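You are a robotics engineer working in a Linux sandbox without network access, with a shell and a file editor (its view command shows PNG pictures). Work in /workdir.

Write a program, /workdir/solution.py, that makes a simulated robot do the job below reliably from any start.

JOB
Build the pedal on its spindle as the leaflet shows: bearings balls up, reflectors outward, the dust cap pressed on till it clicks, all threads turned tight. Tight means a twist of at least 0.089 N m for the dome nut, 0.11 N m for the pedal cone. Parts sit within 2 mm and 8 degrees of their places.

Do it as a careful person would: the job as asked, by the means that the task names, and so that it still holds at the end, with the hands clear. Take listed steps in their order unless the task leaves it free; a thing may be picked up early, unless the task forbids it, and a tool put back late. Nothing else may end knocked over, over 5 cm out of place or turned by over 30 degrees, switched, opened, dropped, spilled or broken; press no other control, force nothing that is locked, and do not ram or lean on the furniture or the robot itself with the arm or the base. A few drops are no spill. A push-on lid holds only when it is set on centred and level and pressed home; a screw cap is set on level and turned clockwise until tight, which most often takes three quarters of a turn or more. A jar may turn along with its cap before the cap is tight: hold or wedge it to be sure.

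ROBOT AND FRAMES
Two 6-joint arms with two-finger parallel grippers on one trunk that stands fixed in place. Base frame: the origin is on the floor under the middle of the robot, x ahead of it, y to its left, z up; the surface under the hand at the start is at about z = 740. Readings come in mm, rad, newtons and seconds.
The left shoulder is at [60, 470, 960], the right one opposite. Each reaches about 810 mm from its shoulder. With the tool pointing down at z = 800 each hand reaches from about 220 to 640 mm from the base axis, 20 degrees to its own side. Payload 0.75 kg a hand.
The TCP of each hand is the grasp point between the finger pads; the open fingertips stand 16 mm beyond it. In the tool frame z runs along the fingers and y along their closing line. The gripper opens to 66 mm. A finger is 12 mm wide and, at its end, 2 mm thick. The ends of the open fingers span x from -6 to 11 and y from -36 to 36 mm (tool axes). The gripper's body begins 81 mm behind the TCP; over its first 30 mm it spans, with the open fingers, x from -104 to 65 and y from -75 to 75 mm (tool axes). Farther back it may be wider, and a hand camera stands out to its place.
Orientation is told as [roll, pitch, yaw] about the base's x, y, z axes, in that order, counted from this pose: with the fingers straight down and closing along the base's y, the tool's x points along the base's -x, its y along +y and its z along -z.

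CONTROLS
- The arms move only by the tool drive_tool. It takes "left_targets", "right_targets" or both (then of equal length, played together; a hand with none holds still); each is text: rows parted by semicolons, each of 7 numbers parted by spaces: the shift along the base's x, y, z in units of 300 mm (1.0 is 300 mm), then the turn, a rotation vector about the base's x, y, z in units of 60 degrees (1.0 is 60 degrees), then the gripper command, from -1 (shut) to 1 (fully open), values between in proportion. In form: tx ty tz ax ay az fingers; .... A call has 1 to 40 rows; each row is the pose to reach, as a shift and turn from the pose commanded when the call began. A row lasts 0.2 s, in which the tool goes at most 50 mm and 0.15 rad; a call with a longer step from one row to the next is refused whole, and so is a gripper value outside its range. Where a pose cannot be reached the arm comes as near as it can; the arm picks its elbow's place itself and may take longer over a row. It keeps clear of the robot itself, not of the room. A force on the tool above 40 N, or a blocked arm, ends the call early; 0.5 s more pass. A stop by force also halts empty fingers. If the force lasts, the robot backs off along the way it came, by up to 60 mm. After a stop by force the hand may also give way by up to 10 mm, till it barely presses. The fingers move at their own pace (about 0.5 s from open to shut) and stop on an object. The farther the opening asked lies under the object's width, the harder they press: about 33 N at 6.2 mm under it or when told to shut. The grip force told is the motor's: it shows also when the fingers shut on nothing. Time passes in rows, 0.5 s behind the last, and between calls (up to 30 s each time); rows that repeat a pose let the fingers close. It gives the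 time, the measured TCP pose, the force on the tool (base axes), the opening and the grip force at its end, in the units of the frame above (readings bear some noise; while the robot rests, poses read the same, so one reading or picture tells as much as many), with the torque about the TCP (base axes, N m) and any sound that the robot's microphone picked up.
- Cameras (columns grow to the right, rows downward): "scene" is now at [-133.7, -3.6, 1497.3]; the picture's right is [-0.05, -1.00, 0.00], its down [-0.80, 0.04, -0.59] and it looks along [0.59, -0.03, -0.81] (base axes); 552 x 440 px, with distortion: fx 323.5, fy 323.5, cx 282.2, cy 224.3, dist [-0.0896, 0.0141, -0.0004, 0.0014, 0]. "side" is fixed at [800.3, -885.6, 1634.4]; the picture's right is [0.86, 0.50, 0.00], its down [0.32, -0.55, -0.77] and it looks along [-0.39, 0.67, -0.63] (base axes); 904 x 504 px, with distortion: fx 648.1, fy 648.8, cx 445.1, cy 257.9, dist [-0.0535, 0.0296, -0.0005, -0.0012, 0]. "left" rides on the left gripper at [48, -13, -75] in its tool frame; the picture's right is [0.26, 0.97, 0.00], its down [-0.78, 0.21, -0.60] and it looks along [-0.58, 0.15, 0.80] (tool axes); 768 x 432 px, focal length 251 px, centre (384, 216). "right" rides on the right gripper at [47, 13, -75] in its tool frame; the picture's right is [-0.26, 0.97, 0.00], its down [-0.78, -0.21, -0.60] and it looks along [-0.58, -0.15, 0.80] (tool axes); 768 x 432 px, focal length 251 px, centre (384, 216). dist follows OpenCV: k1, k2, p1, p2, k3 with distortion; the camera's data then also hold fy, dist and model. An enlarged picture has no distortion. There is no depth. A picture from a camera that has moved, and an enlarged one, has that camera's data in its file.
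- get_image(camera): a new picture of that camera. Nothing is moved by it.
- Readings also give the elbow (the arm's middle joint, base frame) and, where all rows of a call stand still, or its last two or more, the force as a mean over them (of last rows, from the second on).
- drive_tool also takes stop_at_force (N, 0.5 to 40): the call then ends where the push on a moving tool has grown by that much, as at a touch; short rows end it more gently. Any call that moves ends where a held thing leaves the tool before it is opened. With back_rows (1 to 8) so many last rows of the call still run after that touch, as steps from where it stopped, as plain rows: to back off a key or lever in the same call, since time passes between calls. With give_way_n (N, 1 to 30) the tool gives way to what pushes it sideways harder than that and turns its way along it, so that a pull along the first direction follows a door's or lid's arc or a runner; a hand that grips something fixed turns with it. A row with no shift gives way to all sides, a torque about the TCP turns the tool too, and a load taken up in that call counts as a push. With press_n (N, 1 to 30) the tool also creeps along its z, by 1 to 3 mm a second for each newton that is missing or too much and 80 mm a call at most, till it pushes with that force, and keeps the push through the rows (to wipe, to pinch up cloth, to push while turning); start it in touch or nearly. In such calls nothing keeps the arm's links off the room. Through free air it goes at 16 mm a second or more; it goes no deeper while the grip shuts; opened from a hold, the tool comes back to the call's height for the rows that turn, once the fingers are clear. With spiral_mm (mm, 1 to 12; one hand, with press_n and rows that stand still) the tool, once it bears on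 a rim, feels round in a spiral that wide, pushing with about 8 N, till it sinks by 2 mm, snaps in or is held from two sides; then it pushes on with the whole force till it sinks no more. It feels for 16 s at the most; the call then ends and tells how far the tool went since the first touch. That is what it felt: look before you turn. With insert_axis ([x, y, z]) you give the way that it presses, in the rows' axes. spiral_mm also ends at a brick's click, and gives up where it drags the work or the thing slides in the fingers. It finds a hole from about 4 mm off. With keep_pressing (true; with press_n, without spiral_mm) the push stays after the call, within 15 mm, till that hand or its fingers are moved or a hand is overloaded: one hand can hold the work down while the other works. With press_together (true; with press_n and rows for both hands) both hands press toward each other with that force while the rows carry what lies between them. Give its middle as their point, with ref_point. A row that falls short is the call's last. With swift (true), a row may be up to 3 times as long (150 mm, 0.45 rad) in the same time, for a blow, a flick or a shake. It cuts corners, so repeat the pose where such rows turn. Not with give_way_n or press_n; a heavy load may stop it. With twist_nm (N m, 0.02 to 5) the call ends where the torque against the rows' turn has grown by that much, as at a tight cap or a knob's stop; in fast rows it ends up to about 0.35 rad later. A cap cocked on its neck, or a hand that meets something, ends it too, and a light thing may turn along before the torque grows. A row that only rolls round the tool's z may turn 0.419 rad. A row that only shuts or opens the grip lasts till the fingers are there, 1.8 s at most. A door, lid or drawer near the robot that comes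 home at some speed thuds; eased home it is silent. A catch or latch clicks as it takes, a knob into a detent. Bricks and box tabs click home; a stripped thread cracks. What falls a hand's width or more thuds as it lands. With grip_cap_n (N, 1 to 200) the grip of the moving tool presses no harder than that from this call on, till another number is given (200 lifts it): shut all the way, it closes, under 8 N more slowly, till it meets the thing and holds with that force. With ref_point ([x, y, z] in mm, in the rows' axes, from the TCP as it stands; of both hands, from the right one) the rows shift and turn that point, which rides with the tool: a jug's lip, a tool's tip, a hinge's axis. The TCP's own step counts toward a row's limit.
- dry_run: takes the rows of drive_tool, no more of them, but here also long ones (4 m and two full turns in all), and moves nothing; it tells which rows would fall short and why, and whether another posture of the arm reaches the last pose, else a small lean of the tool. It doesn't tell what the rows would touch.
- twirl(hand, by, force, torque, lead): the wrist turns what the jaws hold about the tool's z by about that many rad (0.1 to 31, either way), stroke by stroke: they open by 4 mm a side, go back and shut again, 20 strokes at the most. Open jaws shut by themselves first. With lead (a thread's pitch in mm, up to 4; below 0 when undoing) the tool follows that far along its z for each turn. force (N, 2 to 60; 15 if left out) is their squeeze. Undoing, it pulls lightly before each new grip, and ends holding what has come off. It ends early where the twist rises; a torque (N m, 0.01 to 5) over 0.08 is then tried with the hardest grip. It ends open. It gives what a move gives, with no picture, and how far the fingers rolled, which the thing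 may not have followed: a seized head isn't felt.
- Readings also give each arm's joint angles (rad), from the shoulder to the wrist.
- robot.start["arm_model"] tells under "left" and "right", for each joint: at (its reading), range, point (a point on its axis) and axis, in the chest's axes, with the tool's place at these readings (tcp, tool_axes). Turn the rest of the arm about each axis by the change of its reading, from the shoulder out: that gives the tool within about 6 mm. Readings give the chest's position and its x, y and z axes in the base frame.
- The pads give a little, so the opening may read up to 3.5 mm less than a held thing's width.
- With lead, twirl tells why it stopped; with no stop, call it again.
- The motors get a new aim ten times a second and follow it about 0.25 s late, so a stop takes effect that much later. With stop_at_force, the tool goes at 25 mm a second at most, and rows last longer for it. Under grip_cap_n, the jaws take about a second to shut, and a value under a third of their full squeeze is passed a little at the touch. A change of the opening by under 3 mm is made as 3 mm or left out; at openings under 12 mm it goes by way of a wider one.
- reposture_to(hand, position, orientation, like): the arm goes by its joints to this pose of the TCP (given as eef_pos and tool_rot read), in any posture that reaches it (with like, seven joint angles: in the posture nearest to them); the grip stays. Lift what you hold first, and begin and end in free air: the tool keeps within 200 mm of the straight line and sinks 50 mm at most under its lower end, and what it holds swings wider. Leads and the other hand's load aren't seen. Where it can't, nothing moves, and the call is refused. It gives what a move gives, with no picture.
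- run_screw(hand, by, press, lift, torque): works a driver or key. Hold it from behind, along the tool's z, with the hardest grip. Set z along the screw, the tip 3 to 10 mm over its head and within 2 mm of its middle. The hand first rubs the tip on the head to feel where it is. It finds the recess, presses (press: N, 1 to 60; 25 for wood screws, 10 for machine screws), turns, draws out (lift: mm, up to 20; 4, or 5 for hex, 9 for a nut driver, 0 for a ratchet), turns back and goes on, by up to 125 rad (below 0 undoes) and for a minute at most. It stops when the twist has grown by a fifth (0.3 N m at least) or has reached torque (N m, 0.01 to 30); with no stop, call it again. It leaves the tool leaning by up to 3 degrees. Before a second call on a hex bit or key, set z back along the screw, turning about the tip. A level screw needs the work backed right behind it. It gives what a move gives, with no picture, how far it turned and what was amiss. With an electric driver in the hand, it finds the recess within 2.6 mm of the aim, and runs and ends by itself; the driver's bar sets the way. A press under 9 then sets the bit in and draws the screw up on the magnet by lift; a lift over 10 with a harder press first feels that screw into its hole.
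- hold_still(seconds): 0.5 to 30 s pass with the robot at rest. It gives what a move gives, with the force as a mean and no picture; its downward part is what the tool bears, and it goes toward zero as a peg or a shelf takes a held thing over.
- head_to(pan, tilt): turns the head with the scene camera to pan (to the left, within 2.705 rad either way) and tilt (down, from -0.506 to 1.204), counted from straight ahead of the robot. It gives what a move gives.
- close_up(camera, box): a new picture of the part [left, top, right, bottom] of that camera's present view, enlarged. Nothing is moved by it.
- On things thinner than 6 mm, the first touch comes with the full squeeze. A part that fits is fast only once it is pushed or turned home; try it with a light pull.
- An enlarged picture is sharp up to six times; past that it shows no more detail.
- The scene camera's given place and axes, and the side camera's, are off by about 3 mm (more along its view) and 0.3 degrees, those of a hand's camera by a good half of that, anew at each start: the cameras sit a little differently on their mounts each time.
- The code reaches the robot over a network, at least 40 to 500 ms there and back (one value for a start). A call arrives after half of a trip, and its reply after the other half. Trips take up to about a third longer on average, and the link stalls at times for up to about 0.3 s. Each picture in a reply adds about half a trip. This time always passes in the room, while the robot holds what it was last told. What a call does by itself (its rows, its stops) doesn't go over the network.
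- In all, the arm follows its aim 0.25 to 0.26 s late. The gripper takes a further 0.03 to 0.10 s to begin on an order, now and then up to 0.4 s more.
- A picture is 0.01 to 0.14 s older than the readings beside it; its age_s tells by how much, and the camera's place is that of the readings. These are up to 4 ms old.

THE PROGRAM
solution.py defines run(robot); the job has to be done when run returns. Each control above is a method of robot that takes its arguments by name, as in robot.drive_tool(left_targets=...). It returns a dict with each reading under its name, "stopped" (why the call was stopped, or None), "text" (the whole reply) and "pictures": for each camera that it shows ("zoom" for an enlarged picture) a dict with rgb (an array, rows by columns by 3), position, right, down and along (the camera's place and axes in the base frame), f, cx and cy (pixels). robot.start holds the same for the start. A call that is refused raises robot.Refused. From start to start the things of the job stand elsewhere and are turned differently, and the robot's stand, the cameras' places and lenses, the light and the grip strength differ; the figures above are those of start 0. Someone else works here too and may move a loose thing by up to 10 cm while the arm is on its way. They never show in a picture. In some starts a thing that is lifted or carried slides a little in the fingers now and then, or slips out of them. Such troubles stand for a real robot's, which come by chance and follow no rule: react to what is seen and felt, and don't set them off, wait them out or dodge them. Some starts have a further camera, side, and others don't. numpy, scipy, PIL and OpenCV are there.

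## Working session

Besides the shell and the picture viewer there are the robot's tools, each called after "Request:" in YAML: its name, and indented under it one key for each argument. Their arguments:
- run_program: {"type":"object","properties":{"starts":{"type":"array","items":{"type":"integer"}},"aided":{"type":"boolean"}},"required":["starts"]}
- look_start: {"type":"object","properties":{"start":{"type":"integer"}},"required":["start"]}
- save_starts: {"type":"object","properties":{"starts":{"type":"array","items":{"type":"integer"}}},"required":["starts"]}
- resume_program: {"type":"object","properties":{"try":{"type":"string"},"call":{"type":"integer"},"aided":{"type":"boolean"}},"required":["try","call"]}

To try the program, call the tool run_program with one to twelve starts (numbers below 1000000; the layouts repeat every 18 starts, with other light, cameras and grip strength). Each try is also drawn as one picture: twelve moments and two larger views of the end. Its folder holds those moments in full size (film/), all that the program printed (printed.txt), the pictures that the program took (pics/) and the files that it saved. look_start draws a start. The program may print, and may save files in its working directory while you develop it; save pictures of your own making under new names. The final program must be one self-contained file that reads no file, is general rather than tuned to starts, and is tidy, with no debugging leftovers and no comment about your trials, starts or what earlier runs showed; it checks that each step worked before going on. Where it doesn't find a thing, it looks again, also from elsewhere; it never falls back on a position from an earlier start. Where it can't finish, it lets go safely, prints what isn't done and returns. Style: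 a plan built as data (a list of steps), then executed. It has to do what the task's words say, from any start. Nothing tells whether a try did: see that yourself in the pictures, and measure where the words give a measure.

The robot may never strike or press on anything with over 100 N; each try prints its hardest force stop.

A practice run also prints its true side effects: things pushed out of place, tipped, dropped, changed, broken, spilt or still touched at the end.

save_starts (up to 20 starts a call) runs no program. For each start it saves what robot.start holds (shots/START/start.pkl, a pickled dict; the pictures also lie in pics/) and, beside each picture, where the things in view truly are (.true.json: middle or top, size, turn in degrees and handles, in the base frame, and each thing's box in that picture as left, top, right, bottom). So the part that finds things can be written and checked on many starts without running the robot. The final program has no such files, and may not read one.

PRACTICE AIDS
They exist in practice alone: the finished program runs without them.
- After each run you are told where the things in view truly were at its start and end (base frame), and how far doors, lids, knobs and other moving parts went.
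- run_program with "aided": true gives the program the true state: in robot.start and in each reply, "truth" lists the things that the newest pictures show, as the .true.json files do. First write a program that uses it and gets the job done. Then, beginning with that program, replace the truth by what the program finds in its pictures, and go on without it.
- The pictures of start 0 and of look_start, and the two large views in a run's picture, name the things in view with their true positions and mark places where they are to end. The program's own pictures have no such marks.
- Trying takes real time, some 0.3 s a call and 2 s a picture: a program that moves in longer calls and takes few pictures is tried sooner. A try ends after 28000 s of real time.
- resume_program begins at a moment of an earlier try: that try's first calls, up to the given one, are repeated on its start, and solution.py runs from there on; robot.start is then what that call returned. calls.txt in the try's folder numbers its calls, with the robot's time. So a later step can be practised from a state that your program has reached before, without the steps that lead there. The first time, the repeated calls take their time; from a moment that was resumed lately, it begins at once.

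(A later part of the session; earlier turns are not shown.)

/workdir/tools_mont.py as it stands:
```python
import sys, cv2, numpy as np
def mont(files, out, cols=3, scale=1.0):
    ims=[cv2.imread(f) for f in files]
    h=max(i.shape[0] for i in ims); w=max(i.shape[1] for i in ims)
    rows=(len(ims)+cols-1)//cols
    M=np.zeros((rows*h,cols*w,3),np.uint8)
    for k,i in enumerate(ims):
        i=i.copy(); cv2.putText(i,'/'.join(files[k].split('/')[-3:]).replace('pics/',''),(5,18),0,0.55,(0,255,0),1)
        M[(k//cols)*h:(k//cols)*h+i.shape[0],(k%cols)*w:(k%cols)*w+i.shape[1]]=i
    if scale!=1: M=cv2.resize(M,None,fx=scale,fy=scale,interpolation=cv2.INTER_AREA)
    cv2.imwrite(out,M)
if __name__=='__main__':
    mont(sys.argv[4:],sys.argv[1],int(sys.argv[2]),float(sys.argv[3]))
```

View /workdir/runs/003_start15/pics/000_left.png

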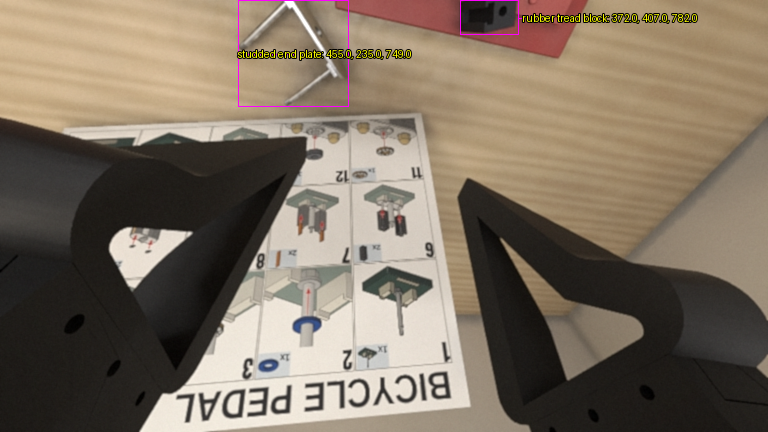

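View /workdir/runs/003_start15/pics/000_right.png

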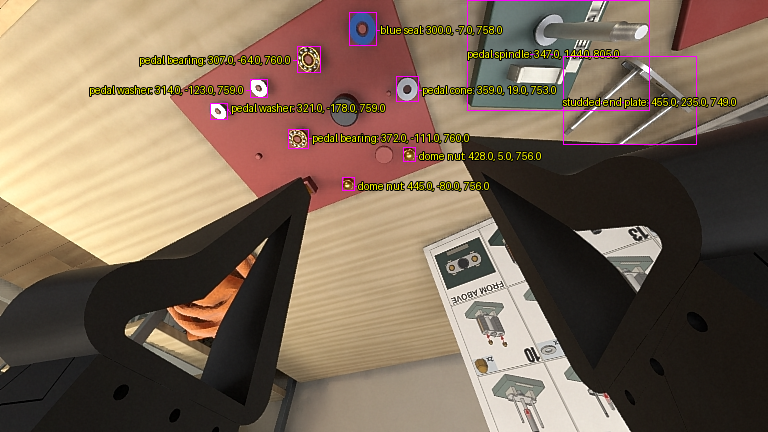

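```bash
cd /workdir; df -h . | tail -1; mkdir -p exp; cat > exp/base.py <<'E'
import numpy as np, cv2, pickle, time, sys, os
from scipy.spatial.transform import Rotation as Rot
R0=np.diag([-1.,1,-1])
def rotv(v): return Rot.from_rotvec(v).as_matrix()
def logr(R): return Rot.from_matrix(R).as_rotvec()
def Rz(a): return rotv([0,0,a])
def Ry(a): return rotv([0,a,0])
def Rx(a): return rotv([a,0,0])
def toolR(yaw,lean=0): return Rz(yaw)@Ry(-lean)@R0
class X:
    def __init__(s,robot):
        s.r=robot; s.last=dict(robot.start); s.g={'left':1,'right':1}; s.log=[]; s.n=0
        s.cmd={h:s.pose(h) for h in s.g}
        s.rec('start',{},robot.start)
    def rec(s,name,kw,r):
        e={k:v for k,v in r.items() if k!='pictures'}; e['call']=name; e['kw']=kw; e['n']=s.n
        e['cmd']=dict(s.cmd); e['state']={k:v for k,v in s.last.items() if k not in('pictures','truth','text')}
        e['pics']={c:{**{k:v for k,v in p.items() if k!='rgb'},'png':cv2.imencode('.png',p['rgb'])[1]} for c,p in r['pictures'].items()}
        with open('log.pkl','ab') as f: pickle.dump(e,f)
    def call(s,name,**kw):
        r=getattr(s.r,name)(**kw); s.n+=1
        s.last.update(r); s.rec(name,kw,r); return r
    def pose(s,h):
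        return np.array(s.last[h+'_eef_pos']), Rot.from_euler('xyz',s.last[h+'_tool_rot']).as_matrix()@R0
    def step(s,h,d=(0,0,0),rv=(0,0,0),g=None,n=None,hold=0,speed=30,**kw):
        d=np.array(d,float); rv=np.array(rv,float)
        if g is not None: s.g[h]=g
        n=n or max(1,int(np.ceil(max(np.linalg.norm(d)/speed, np.linalg.norm(rv)/0.12))))
        ks=list(range(1,n+1))+[n]*hold
        t=';'.join(' '.join(f'{x:.6f}' for x in [*(d*k/n/300),*(rv*k/n/(np.pi/3)),s.g[h]]) for k in ks)
        p,R=s.cmd[h]; s.cmd[h]=(p+d,rotv(rv)@R)
        r=s.call('drive_tool',**{h+'_targets':t},**kw)
        if r['stopped'] or 'reach' in r['text']: print('STOP',s.n,r['stopped'],[l for l in r['text'].split('\n') if 'reach' in l])
        return r
    def goto(s,h,p,R,**kw):
        q,Q=s.cmd[h]
        return s.step(h,np.array(p)-q,logr(R@Q.T),**kw)
    def zoom(s,h,P,w):
        p,R=s.pose(h)
        st=s.r.start; c=st['pictures'][h]; p0=np.array(st[h+'_eef_pos']); Q=Rot.from_euler('xyz',st[h+'_tool_rot']).as_matrix()@R0
        C=np.array([c['right'],c['down'],c['along']])@Q@R.T; o=p+R@Q.T@(c['position']-p0)
        v=C@(np.array(P)-o); u=v[:2]/v[2]*250.8+(384,216)
        hh=w*432/768
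        l=np.clip(u[0]-w/2,0,768-w); t=np.clip(u[1]-hh/2,0,432-hh)
        return s.call('close_up',camera=h,box=[int(l),int(t),int(l+w),int(t+hh)])
    def show(s,h,tag=''):
        L=s.last; p,R=s.pose(h); q,Q=s.cmd[h]
        print(s.n,tag,'t',L['time_s'],'p',L[h+'_eef_pos'],'err',np.round(p-q,1),np.round(np.degrees(logr(R@Q.T)),1),'F',L[h+'_wrist_force'],'T',L[h+'_wrist_torque'],'gap',L[h+'_finger_gap'],L[h+'_gripper_force'],L['stopped'])
E
cat > exp/e1.py <<'E'
def run(robot):
    x=X(robot); t0=time.time()
    print(os.getcwd(), os.path.exists('/workdir/exp/base.py'), os.cpu_count())
    x.goto('left',(350,400,1000),toolR(0)); x.goto('right',(350,-400,1000),toolR(0))
    def views(h,P,top,w,yaws=(0,),leans=(0,0.7)):
        P=np.array(P,float)
        for yaw in yaws:
          for lean in leans:
            R=toolR(yaw,lean)
            p=np.array([P[0],P[1],top+45])-np.array([np.cos(yaw),np.sin(yaw),0])*lean*50
            q=x.cmd[h][0]
            x.goto(h,p,R,hold=2); x.show(h)
            x.call('get_image',camera=h); x.zoom(h,P,w)
    views('right',(313,-188,758),770,160)
    views('right',(308,-245,760),770,160)
    views('right',(303,-305,760),770,160)
    views('right',(372,-250,756),770,200)
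    views('right',(358,-175,753),770,160)
    x.step('right',(0,0,60))
    views('right',(430,-200,756),800,160)
    views('right',(415,-360,780),815,260,yaws=(0,-0.8,0.8))
    x.step('right',(0,0,100))
    views('right',(371,-68,810),875,300,yaws=(0.3,1.2),leans=(0,0.4))
    x.goto('right',(350,-400,1000),toolR(0))
    x.goto('left',(379,280,900),toolR(0))
    views('left',(379,280,762),790,400,yaws=(0,))
    x.step('left',(0,0,80))
    views('left',(378,132,790),835,260,yaws=(-0.5,-2.0),leans=(0,0.5))
    views('left',(431,136,790),835,260,yaws=(-0.5,),leans=(0,))
    views('left',(484,87,770),840,320,yaws=(-0.5,-1.4),leans=(0.2,0.5))
    print(time.time()-t0)
E
cat exp/base.py exp/e1.py > solution.py
```

```text
/dev/vda        252G  1.5G   80G   2% /
```

Request:
run_program:
  starts: [0]
  aided: true

```text
start 0: the program ran to its end; ended at 112 s after 106 calls; force stops 0; side effects: none; picture: runs/004_start0/film.png
truly, at the start (base frame, mm): pedal spindle middle [371.0, -68.0, 805.0], turned -86.0 degrees; blue seal middle [313.0, -188.0, 758.0], turned -95.0 degrees; pedal bearing middle [308.0, -245.0, 760.0], turned -95.0 degrees; studded end plate middle [484.0, 87.0, 789.0], turned -7.0 degrees; pedal barrel middle [431.0, 136.0, 782.0], turned 151.0 degrees; rubber tread block middle [378.0, 132.0, 782.0], turned 58.0 degrees; amber reflector middle [418.0, -334.0, 779.0], turned -95.0 degrees; rubber tread block middle [484.0, 163.0, 782.0], turned -27.0 degrees; amber reflector middle [413.0, -382.0, 779.0], turned -95.0 degrees; outer end plate middle [379.0, 280.0, 762.0], turned -99.0 degrees; pedal washer middle [303.0, -305.0, 759.0], turned -95.0 degrees; pedal washer middle [298.0, -359.0, 759.0], turned -95.0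 degrees; pedal bearing middle [362.0, -305.0, 760.0], turned -95.0 degrees; dome nut middle [369.0, -272.0, 756.0], turned -50.0 degrees; dome nut middle [376.0, -228.0, 756.0], turned -180.0 degrees; pedal cone middle [358.0, -175.0, 753.0], turned 104.0 degrees
truly, at the end (base frame, mm): pedal spindle middle [371.0, -68.0, 805.0], turned -86.0 degrees; blue seal middle [313.0, -188.0, 758.0], turned -95.0 degrees; pedal bearing middle [308.0, -245.0, 760.0], turned -95.0 degrees; studded end plate middle [484.0, 87.0, 789.0], turned -7.0 degrees; pedal barrel middle [431.0, 136.0, 782.0], turned 151.0 degrees; rubber tread block middle [378.0, 132.0, 782.0], turned 58.0 degrees; amber reflector middle [418.0, -334.0, 779.0], turned -95.0 degrees; rubber tread block middle [484.0, 163.0, 782.0], turned -27.0 degrees; amber reflector middle [413.0, -382.0, 779.0], turned -95.0 degrees; outer end plate middle [379.0, 280.0, 762.0], turned -99.0 degrees; pedal washer middle [303.0, -305.0, 759.0], turned -95.0 degrees; pedal washer middle [298.0, -359.0, 759.0], turned -95.0 degrees; pedal bearing middle [362.0, -305.0, 760.0], turned -95.0 degrees; dome nut middle [369.0, -272.0, 756.0], turned -50.0 degrees; dome nut middle [376.0, -228.0, 756.0], turned -180.0 degrees; pedal cone middle [358.0, -175.0, 753.0], turned 104.0 degrees
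1.0, -2.4, 1.1] T [0.05, -0.4, 0.0] gap 66.0 0.1 None
49  t 51.9 p [391.6, -334.6, 864.4] err [1.  0.3 4.4] [-0.  -0.8  0.2] F [1.0, 0.6, 4.2] T [0.39, 0.04, 0.09] gap 66.0 0.0 None
52  t 56.5 p [412.2, -359.8, 862.8] err [-2.8  0.2  2.8] [ 0.8  0.1 -0.2] F [-10.9, -3.0, 0.3] T [0.18, -0.34, -0.07] gap 66.0 0.0 None
55  t 59.3 p [389.3, -384.4, 856.0] err [-1.3  0.7 -4. ] [0.8 1.1 0.2] F [9.9, -0.1, -5.4] T [-0.35, -0.05, -0.12] gap 66.0 0.1 None
59  t 64.6 p [370.1, -71.8, 920.3] err [-0.9 -3.8  0.3] [ 0.1 -0.4  0. ] F [-10.6, -15.1, -1.3] T [0.2, -0.33, 0.07] gap 66.0 0.2 None
62  t 67.1 p [351.8, -77.3, 904.9] err [ -0.1  -3.4 -15.1] [-1.7  0.9  0.3] F [9.6, 14.9, -2.6] T [-0.28, 0.24, -0.17] gap 66.0 0.1 None
65  t 70.5 p [370.0, -70.3, 918.8] err [-1.  -2.3 -1.2] [ 0.3  0.6 -0.2] F [-11.7, -13.3, -2.8] T [0.23, -0.33, -0.01] gap 66.0 0.0 None
68  t 72.9 p [362.3, -87.4, 905.1] err [ -1.5  -0.8 -14.9] [-1.   1.8  0.3] F [11.3, 11.8, -1.9] T [-0.24, 0.32, 0.06] gap 66.0 0.0 None
73  t 79.9 p [378.5, 280.4, 848.6] err [-0.5  0.4 13.6] [-1.2 -0.6 -0. ] F [2.5, -1.9, 7.1] T [0.13, 0.33, 0.04] gap 66.0 0.1 None
76  t 82.8 p [343.6, 281.9, 840.1] err [-0.4  1.9  5.1] [-0.4  0.1 -0.6] F [7.5, -7.2, -3.9] T [-0.26, 0.26, -0.14] gap 66.0 0.1 None
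80  t 87.3 p [375.1, 134.2, 886.2] err [-2.9  2.2  6.2] [-1.   0.5 -0.3] F [-13.1, 11.7, -1.0] T [-0.11, -0.29, 0.0] gap 66.0 0.1 None
83  t 89.9 p [355.8, 146.7, 875.3] err [-0.3  2.7 -4.7] [ 0.6  1.3 -0.4] F [10.6, -12.5, -3.0] T [0.31, 0.18, 0.13] gap 66.0 0.0 None
86  t 94.3 p [374.2, 135.7, 886.4] err [-3.8  3.7  6.4] [0.3 2.1 0. ] F [-11.7, 12.8, -0.4] T [-0.23, -0.27, 0.03] gap 66.0 0.1 None
89  t 97.0 p [386.7, 155.8, 875.1] err [-1.7  1.1 -4.9] [ 1.   3.  -0.7] F [14.0, -8.5, -4.0] T [0.02, -0.26, 0.09] gap 66.0 0.1 None
92  t 101.4 p [428.3, 139.5, 885.8] err [-2.7  3.5  5.8] [-1.   0.5 -0.1] F [-14.5, 14.5, -2.5] T [-0.26, -0.17, 0.0] gap 66.0 0.0 None
95  t 103.6 p [472.5, 96.2, 889.6] err [-2.7  4.4  4.6] [-0.5  1.1 -0.1] F [-14.4, 13.9, 0.6] T [0.2, 0.28, -0.02] gap 66.0 0.0 None
98  t 105.9 p [460.6, 101.8, 872.4] err [ -1.5   2.8 -12.6] [ 0.7  2.  -0.5] F [13.7, -13.7, -3.8] T [0.22, 0.29, 0.1] gap 66.0 0.0 None
101  t 109.1 p [478.9, 98.5, 889.2] err [-3.4  1.6  4.2] [-0.3  1.8 -0.4] F [-19.6, 14.8, -2.4] T [-0.13, -0.33, 0.03] gap 66.0 0.1 None
104  t 111.3 p [476.3, 113.5, 871.2] err [ -3.5   1.9 -13.8] [ 0.7  3.4 -0.7] F [18.4, -12.2, -4.1] T [0.19, 0.23, -0.17] gap 66.0 0.1 None
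168.41004467010498
```

```bash
cd /workdir; head -22 runs/004_start0/printed.txt; ls runs/004_start0 ; ls runs/004_start0/pics/*zoom.png | wc -l; Z=(runs/004_start0/pics/*zoom.png); python3 tools_mont.py v/a.png 2 1 ${Z[@]:0:8}; python3 tools_mont.py v/b.png 2 1 ${Z[@]:8:8}
```

```text
/workdir/runs/004_start0 True 2
3  t 7.5 p [309.7, -193.7, 818.4] err [-3.3 -5.7  3.4] [-0.3 -0.3 -0.1] F [-6.3, -7.5, 3.8] T [-0.21, 0.31, -0.05] gap 66.0 0.0 None
6  t 10.3 p [278.9, -187.6, 818.9] err [0.9 0.4 3.9] [ 0.4 -0.5  0.2] F [1.9, 1.7, 3.9] T [0.2, 0.3, 0.12] gap 66.0 0.1 None
9  t 13.2 p [306.1, -246.8, 817.7] err [-1.9 -1.8  2.7] [ 0.1 -0.8  0. ] F [-7.1, -5.5, 2.0] T [0.09, -0.21, 0.05] gap 66.0 0.1 None
12  t 16.0 p [273.4, -243.8, 820.3] err [0.4 1.2 5.3] [ 0.4 -0.6  0.1] F [2.2, 1.5, 4.9] T [0.18, 0.36, 0.08] gap 66.0 0.0 None
15  t 18.8 p [301.5, -306.0, 818.1] err [-1.5 -1.   3.1] [ 0.1 -0.7  0.2] F [-8.0, -4.1, 1.9] T [0.18, -0.36, 0.07] gap 66.0 0.1 None
18  t 21.7 p [268.5, -303.3, 820.5] err [0.5 1.7 5.5] [ 0.5 -0.6  0.2] F [2.9, 1.1, 6.1] T [0.08, 0.38, 0.06] gap 66.0 0.0 None
21  t 24.5 p [369.0, -251.8, 817.8] err [-3.  -1.8  2.8] [ 0.1 -0.6  0.1] F [-10.1, -6.3, 0.5] T [0.17, -0.33, 0.05] gap 66.0 0.0 None
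24  t 27.3 p [338.3, -250.2, 817.2] err [ 1.3 -0.2  2.2] [ 0.5 -0.4  0. ] F [2.3, 2.5, 2.3] T [0.2, 0.33, 0.07] gap 66.0 0.1 None
27  t 30.2 p [354.7, -176.9, 816.7] err [-3.3 -1.9  1.7] [ 0.  -0.7  0.1] F [-9.5, -8.4, 1.5] T [0.23, -0.32, 0.07] gap 66.0 0.1 None
30  t 33.0 p [322.7, -175.4, 815.4] err [-0.3 -0.4  0.4] [-0.1 -0.5  0.2] F [3.2, 4.1, -0.1] T [0.21, 0.21, 0.21] gap 66.0 0.0 None
34  t 36.9 p [427.4, -201.1, 845.8] err [-2.6 -1.1  0.8] [-0.1 -0.7 -0.2] F [-12.5, -7.7, 1.1] T [0.14, -0.36, 0.07] gap 66.0 0.0 None
37  t 39.9 p [393.8, -202.0, 835.4] err [-1.2 -2.  -9.6] [-1.1  0.7  0.3] F [7.6, 9.1, -7.7] T [0.27, 0.17, 0.13] gap 66.0 0.0 None
40  t 42.7 p [412.7, -360.0, 863.8] err [-2.3  0.   3.8] [ 0.3 -0.4 -0.1] F [-11.4, -2.3, 0.5] T [0.05, -0.38, 0.02] gap 66.0 0.0 None
43  t 45.6 p [379.1, -361.1, 855.4] err [-0.9 -1.1 -4.6] [-0.   0.8  0.2] F [10.2, 4.0, -4.8] T [0.29, 0.21, 0.17] gap 66.0 0.2 None
46  t 49.0 p [412.1, -360.4, 862.0] err [-2.9 -0.4  2. ] [-0.4 -0.4  0.2] F [-11.0, -2.4, 1.1] T [0.05, -0.4, 0.0] gap 66.0 0.1 None
49  t 51.9 p [391.6, -334.6, 864.4] err [1.  0.3 4.4] [-0.  -0.8  0.2] F [1.0, 0.6, 4.2] T [0.39, 0.04, 0.09] gap 66.0 0.0 None
52  t 56.5 p [412.2, -359.8, 862.8] err [-2.8  0.2  2.8] [ 0.8  0.1 -0.2] F [-10.9, -3.0, 0.3] T [0.18, -0.34, -0.07] gap 66.0 0.0 None
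55  t 59.3 p [389.3, -384.4, 856.0] err [-1.3  0.7 -4. ] [0.8 1.1 0.2] F [9.9, -0.1, -5.4] T [-0.35, -0.05, -0.12] gap 66.0 0.1 None
59  t 64.6 p [370.1, -71.8, 920.3] err [-0.9 -3.8  0.3] [ 0.1 -0.4  0. ] F [-10.6, -15.1, -1.3] T [0.2, -0.33, 0.07] gap 66.0 0.2 None
62  t 67.1 p [351.8, -77.3, 904.9] err [ -0.1  -3.4 -15.1] [-1.7  0.9  0.3] F [9.6, 14.9, -2.6] T [-0.28, 0.24, -0.17] gap 66.0 0.1 None
65  t 70.5 p [370.0, -70.3, 918.8] err [-1.  -2.3 -1.2] [ 0.3  0.6 -0.2] F [-11.7, -13.3, -2.8] T [0.23, -0.33, -0.01] gap 66.0 0.0 None
calls.txt
film
film.png
log.pkl
pics
printed.txt
solution.py
33
```

View /workdir/v/a.png

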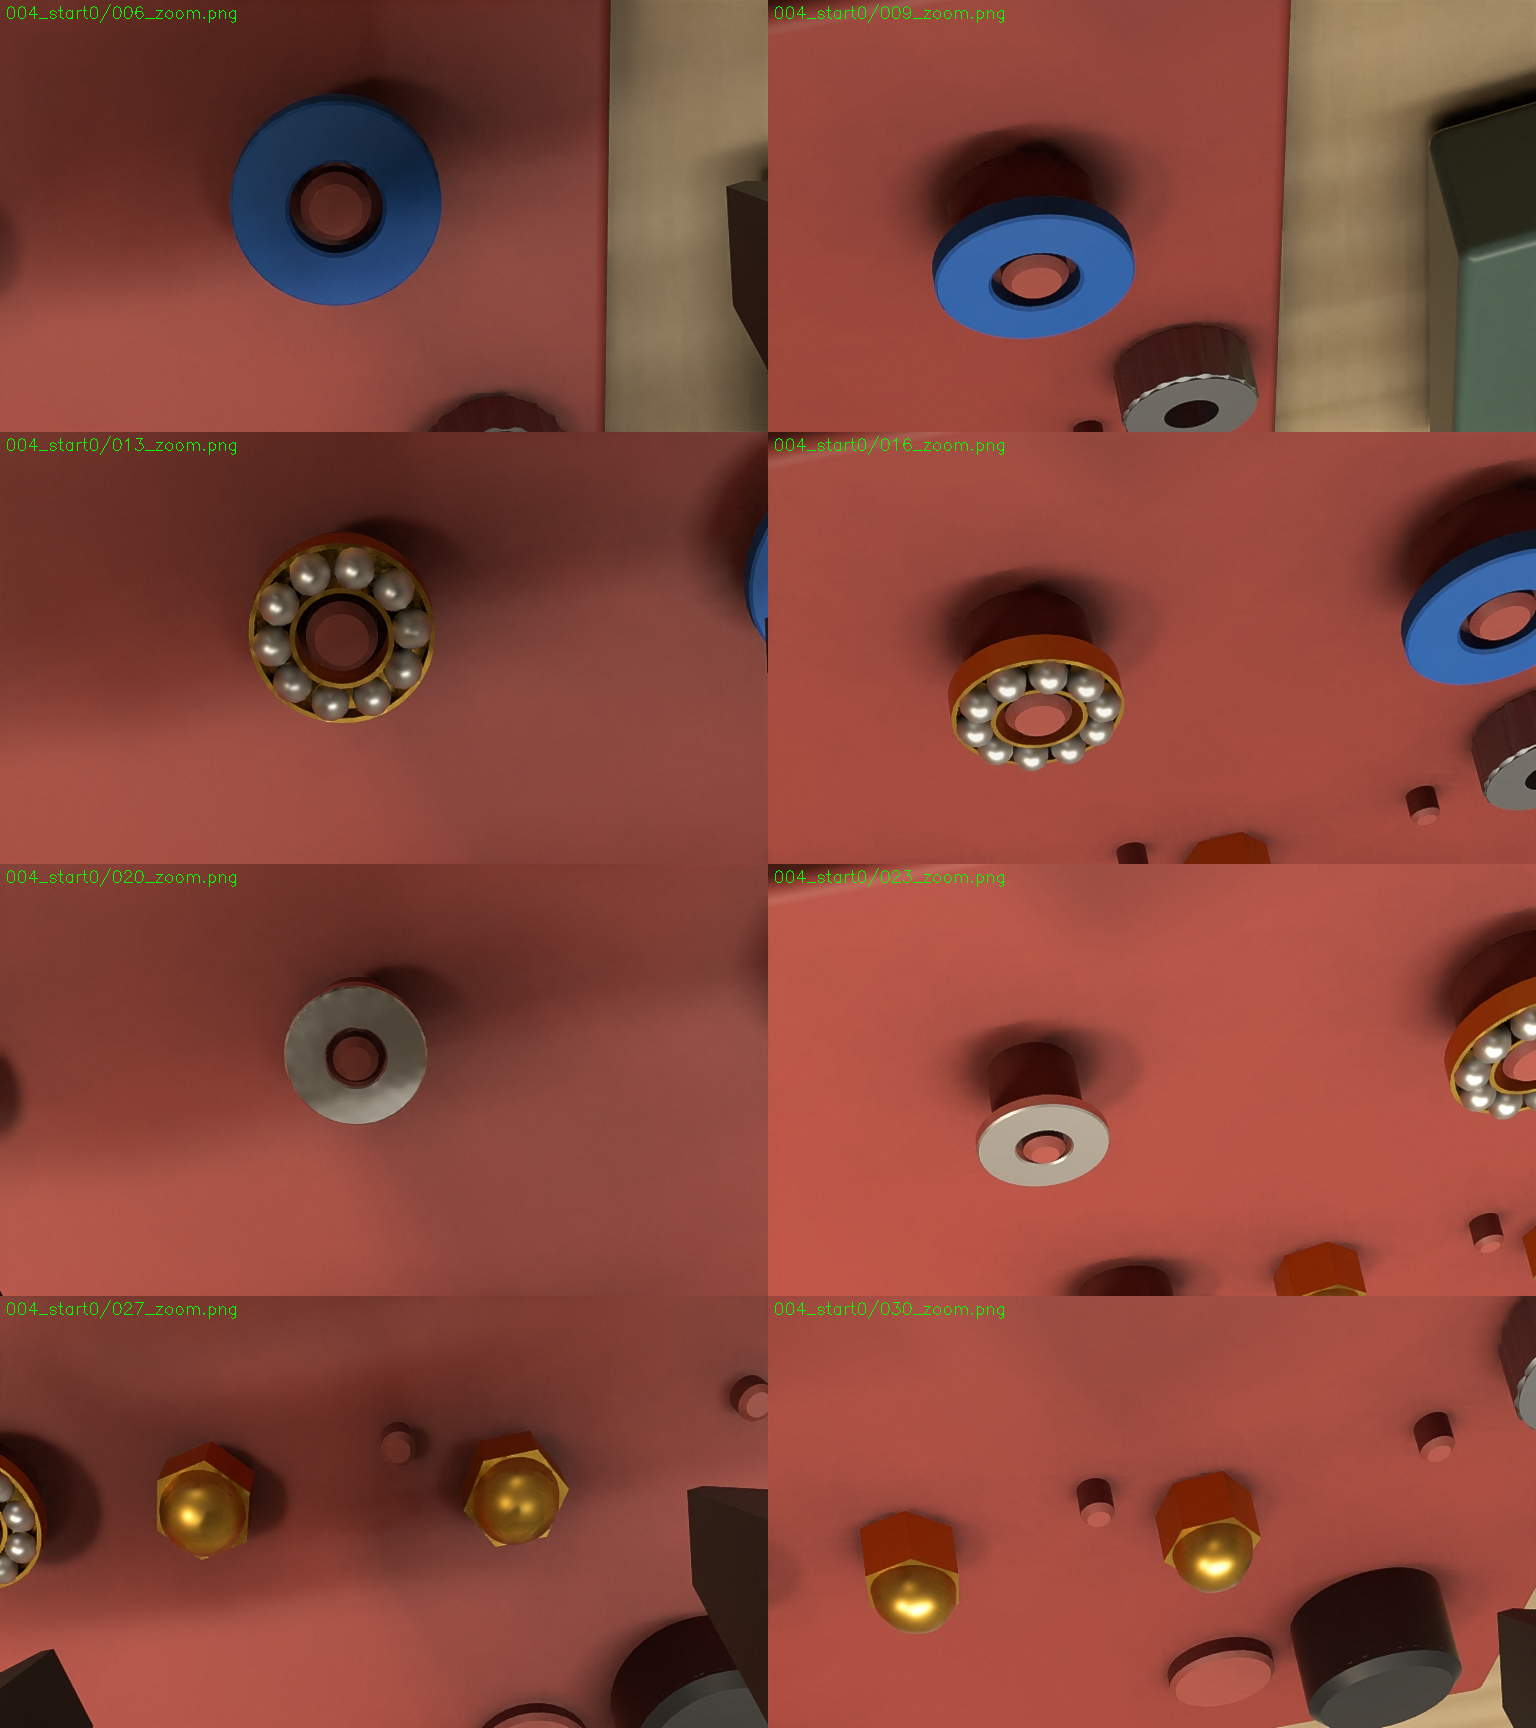

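View /workdir/v/b.png

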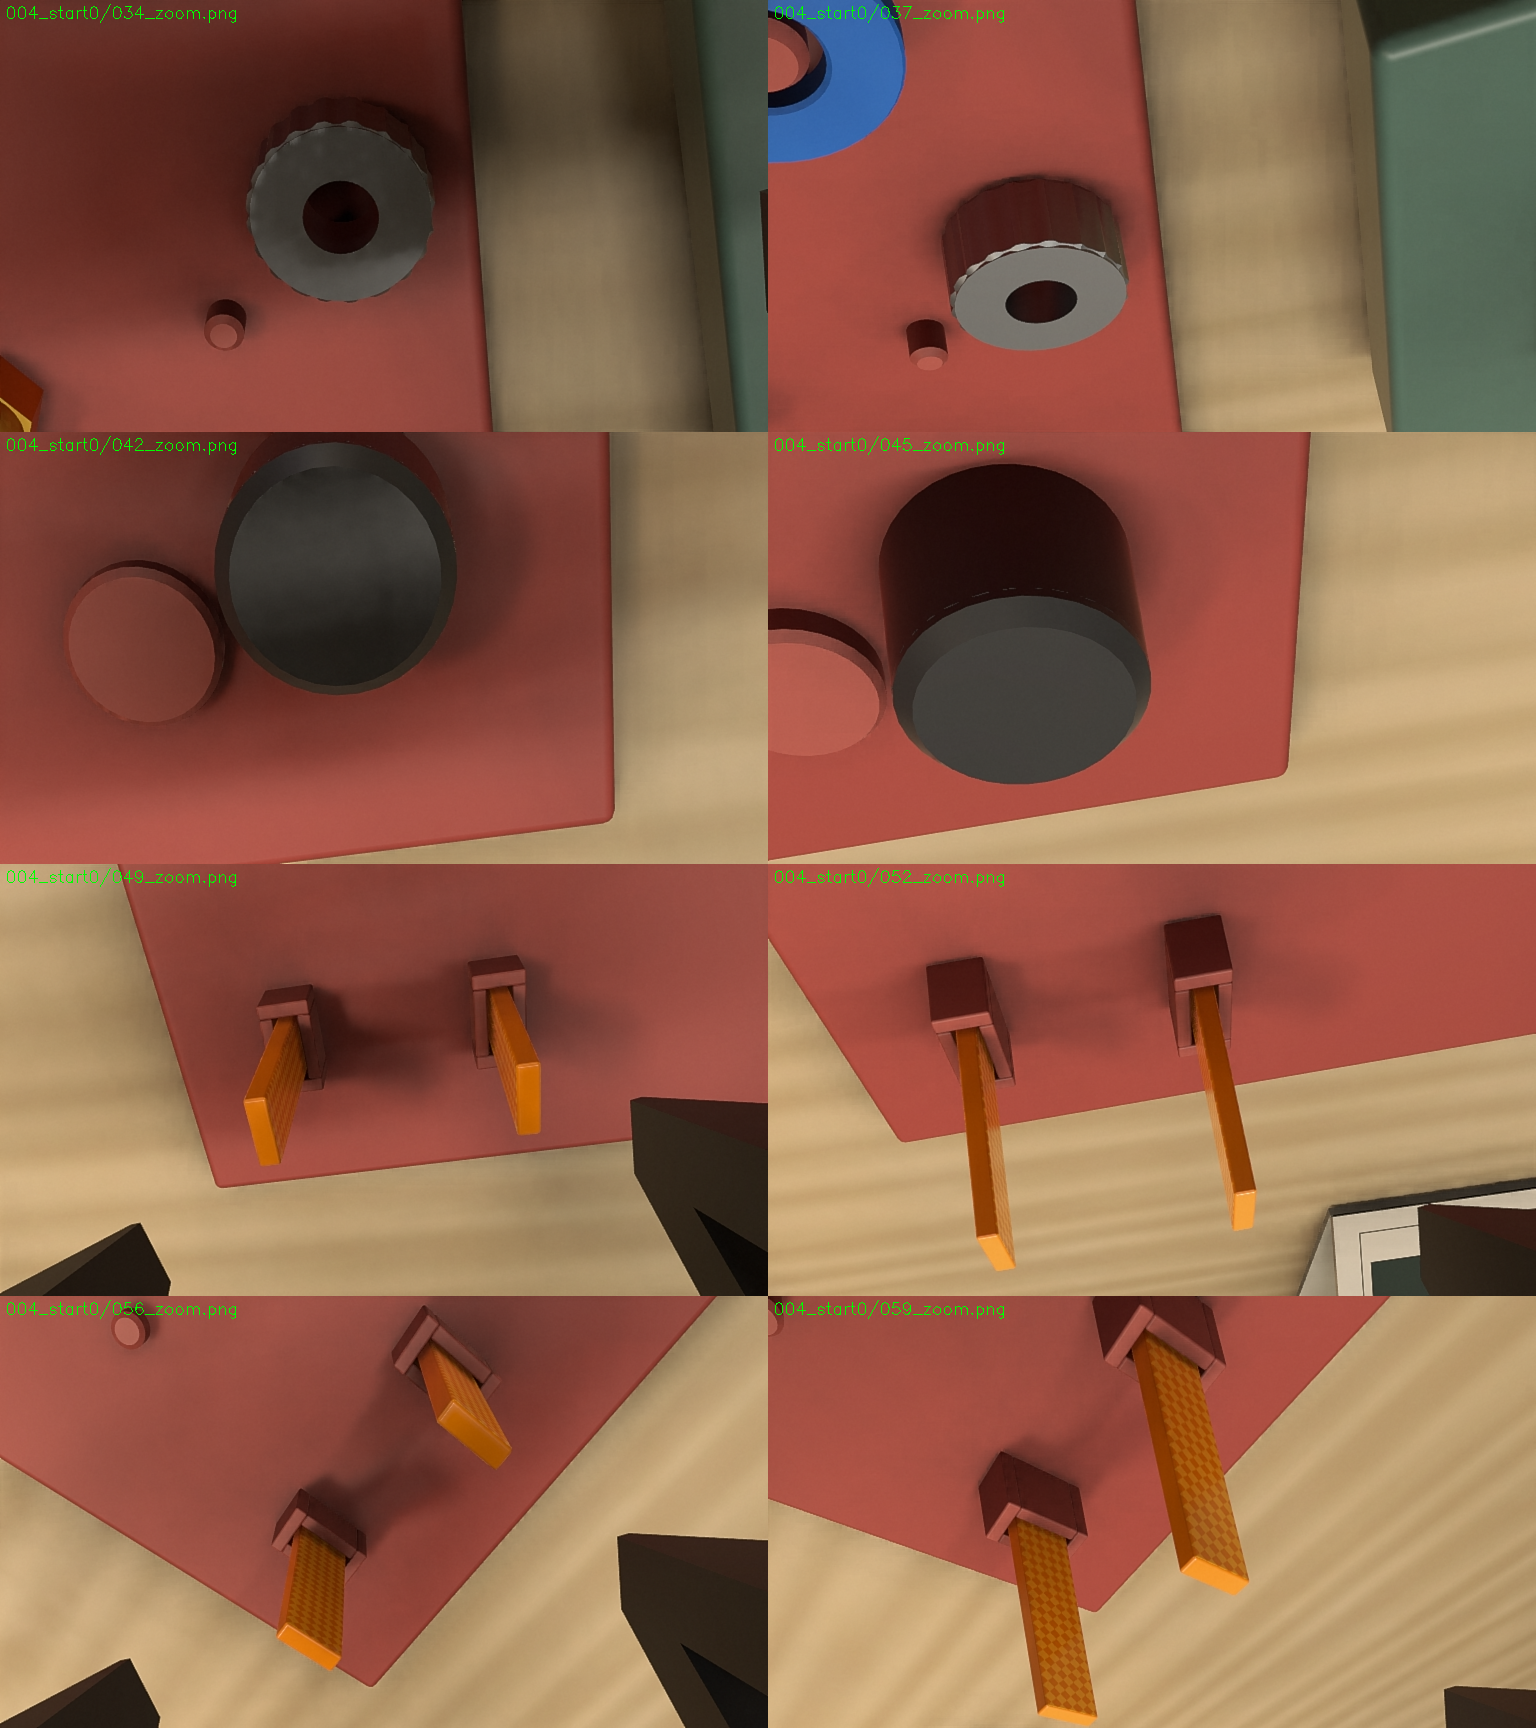

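```bash
cd /workdir; Z=(runs/004_start0/pics/*zoom.png); python3 tools_mont.py v/a.png 2 1 ${Z[@]:16:8}; python3 tools_mont.py v/b.png 2 1 ${Z[@]:25:8}
```

```text
(no output)
```

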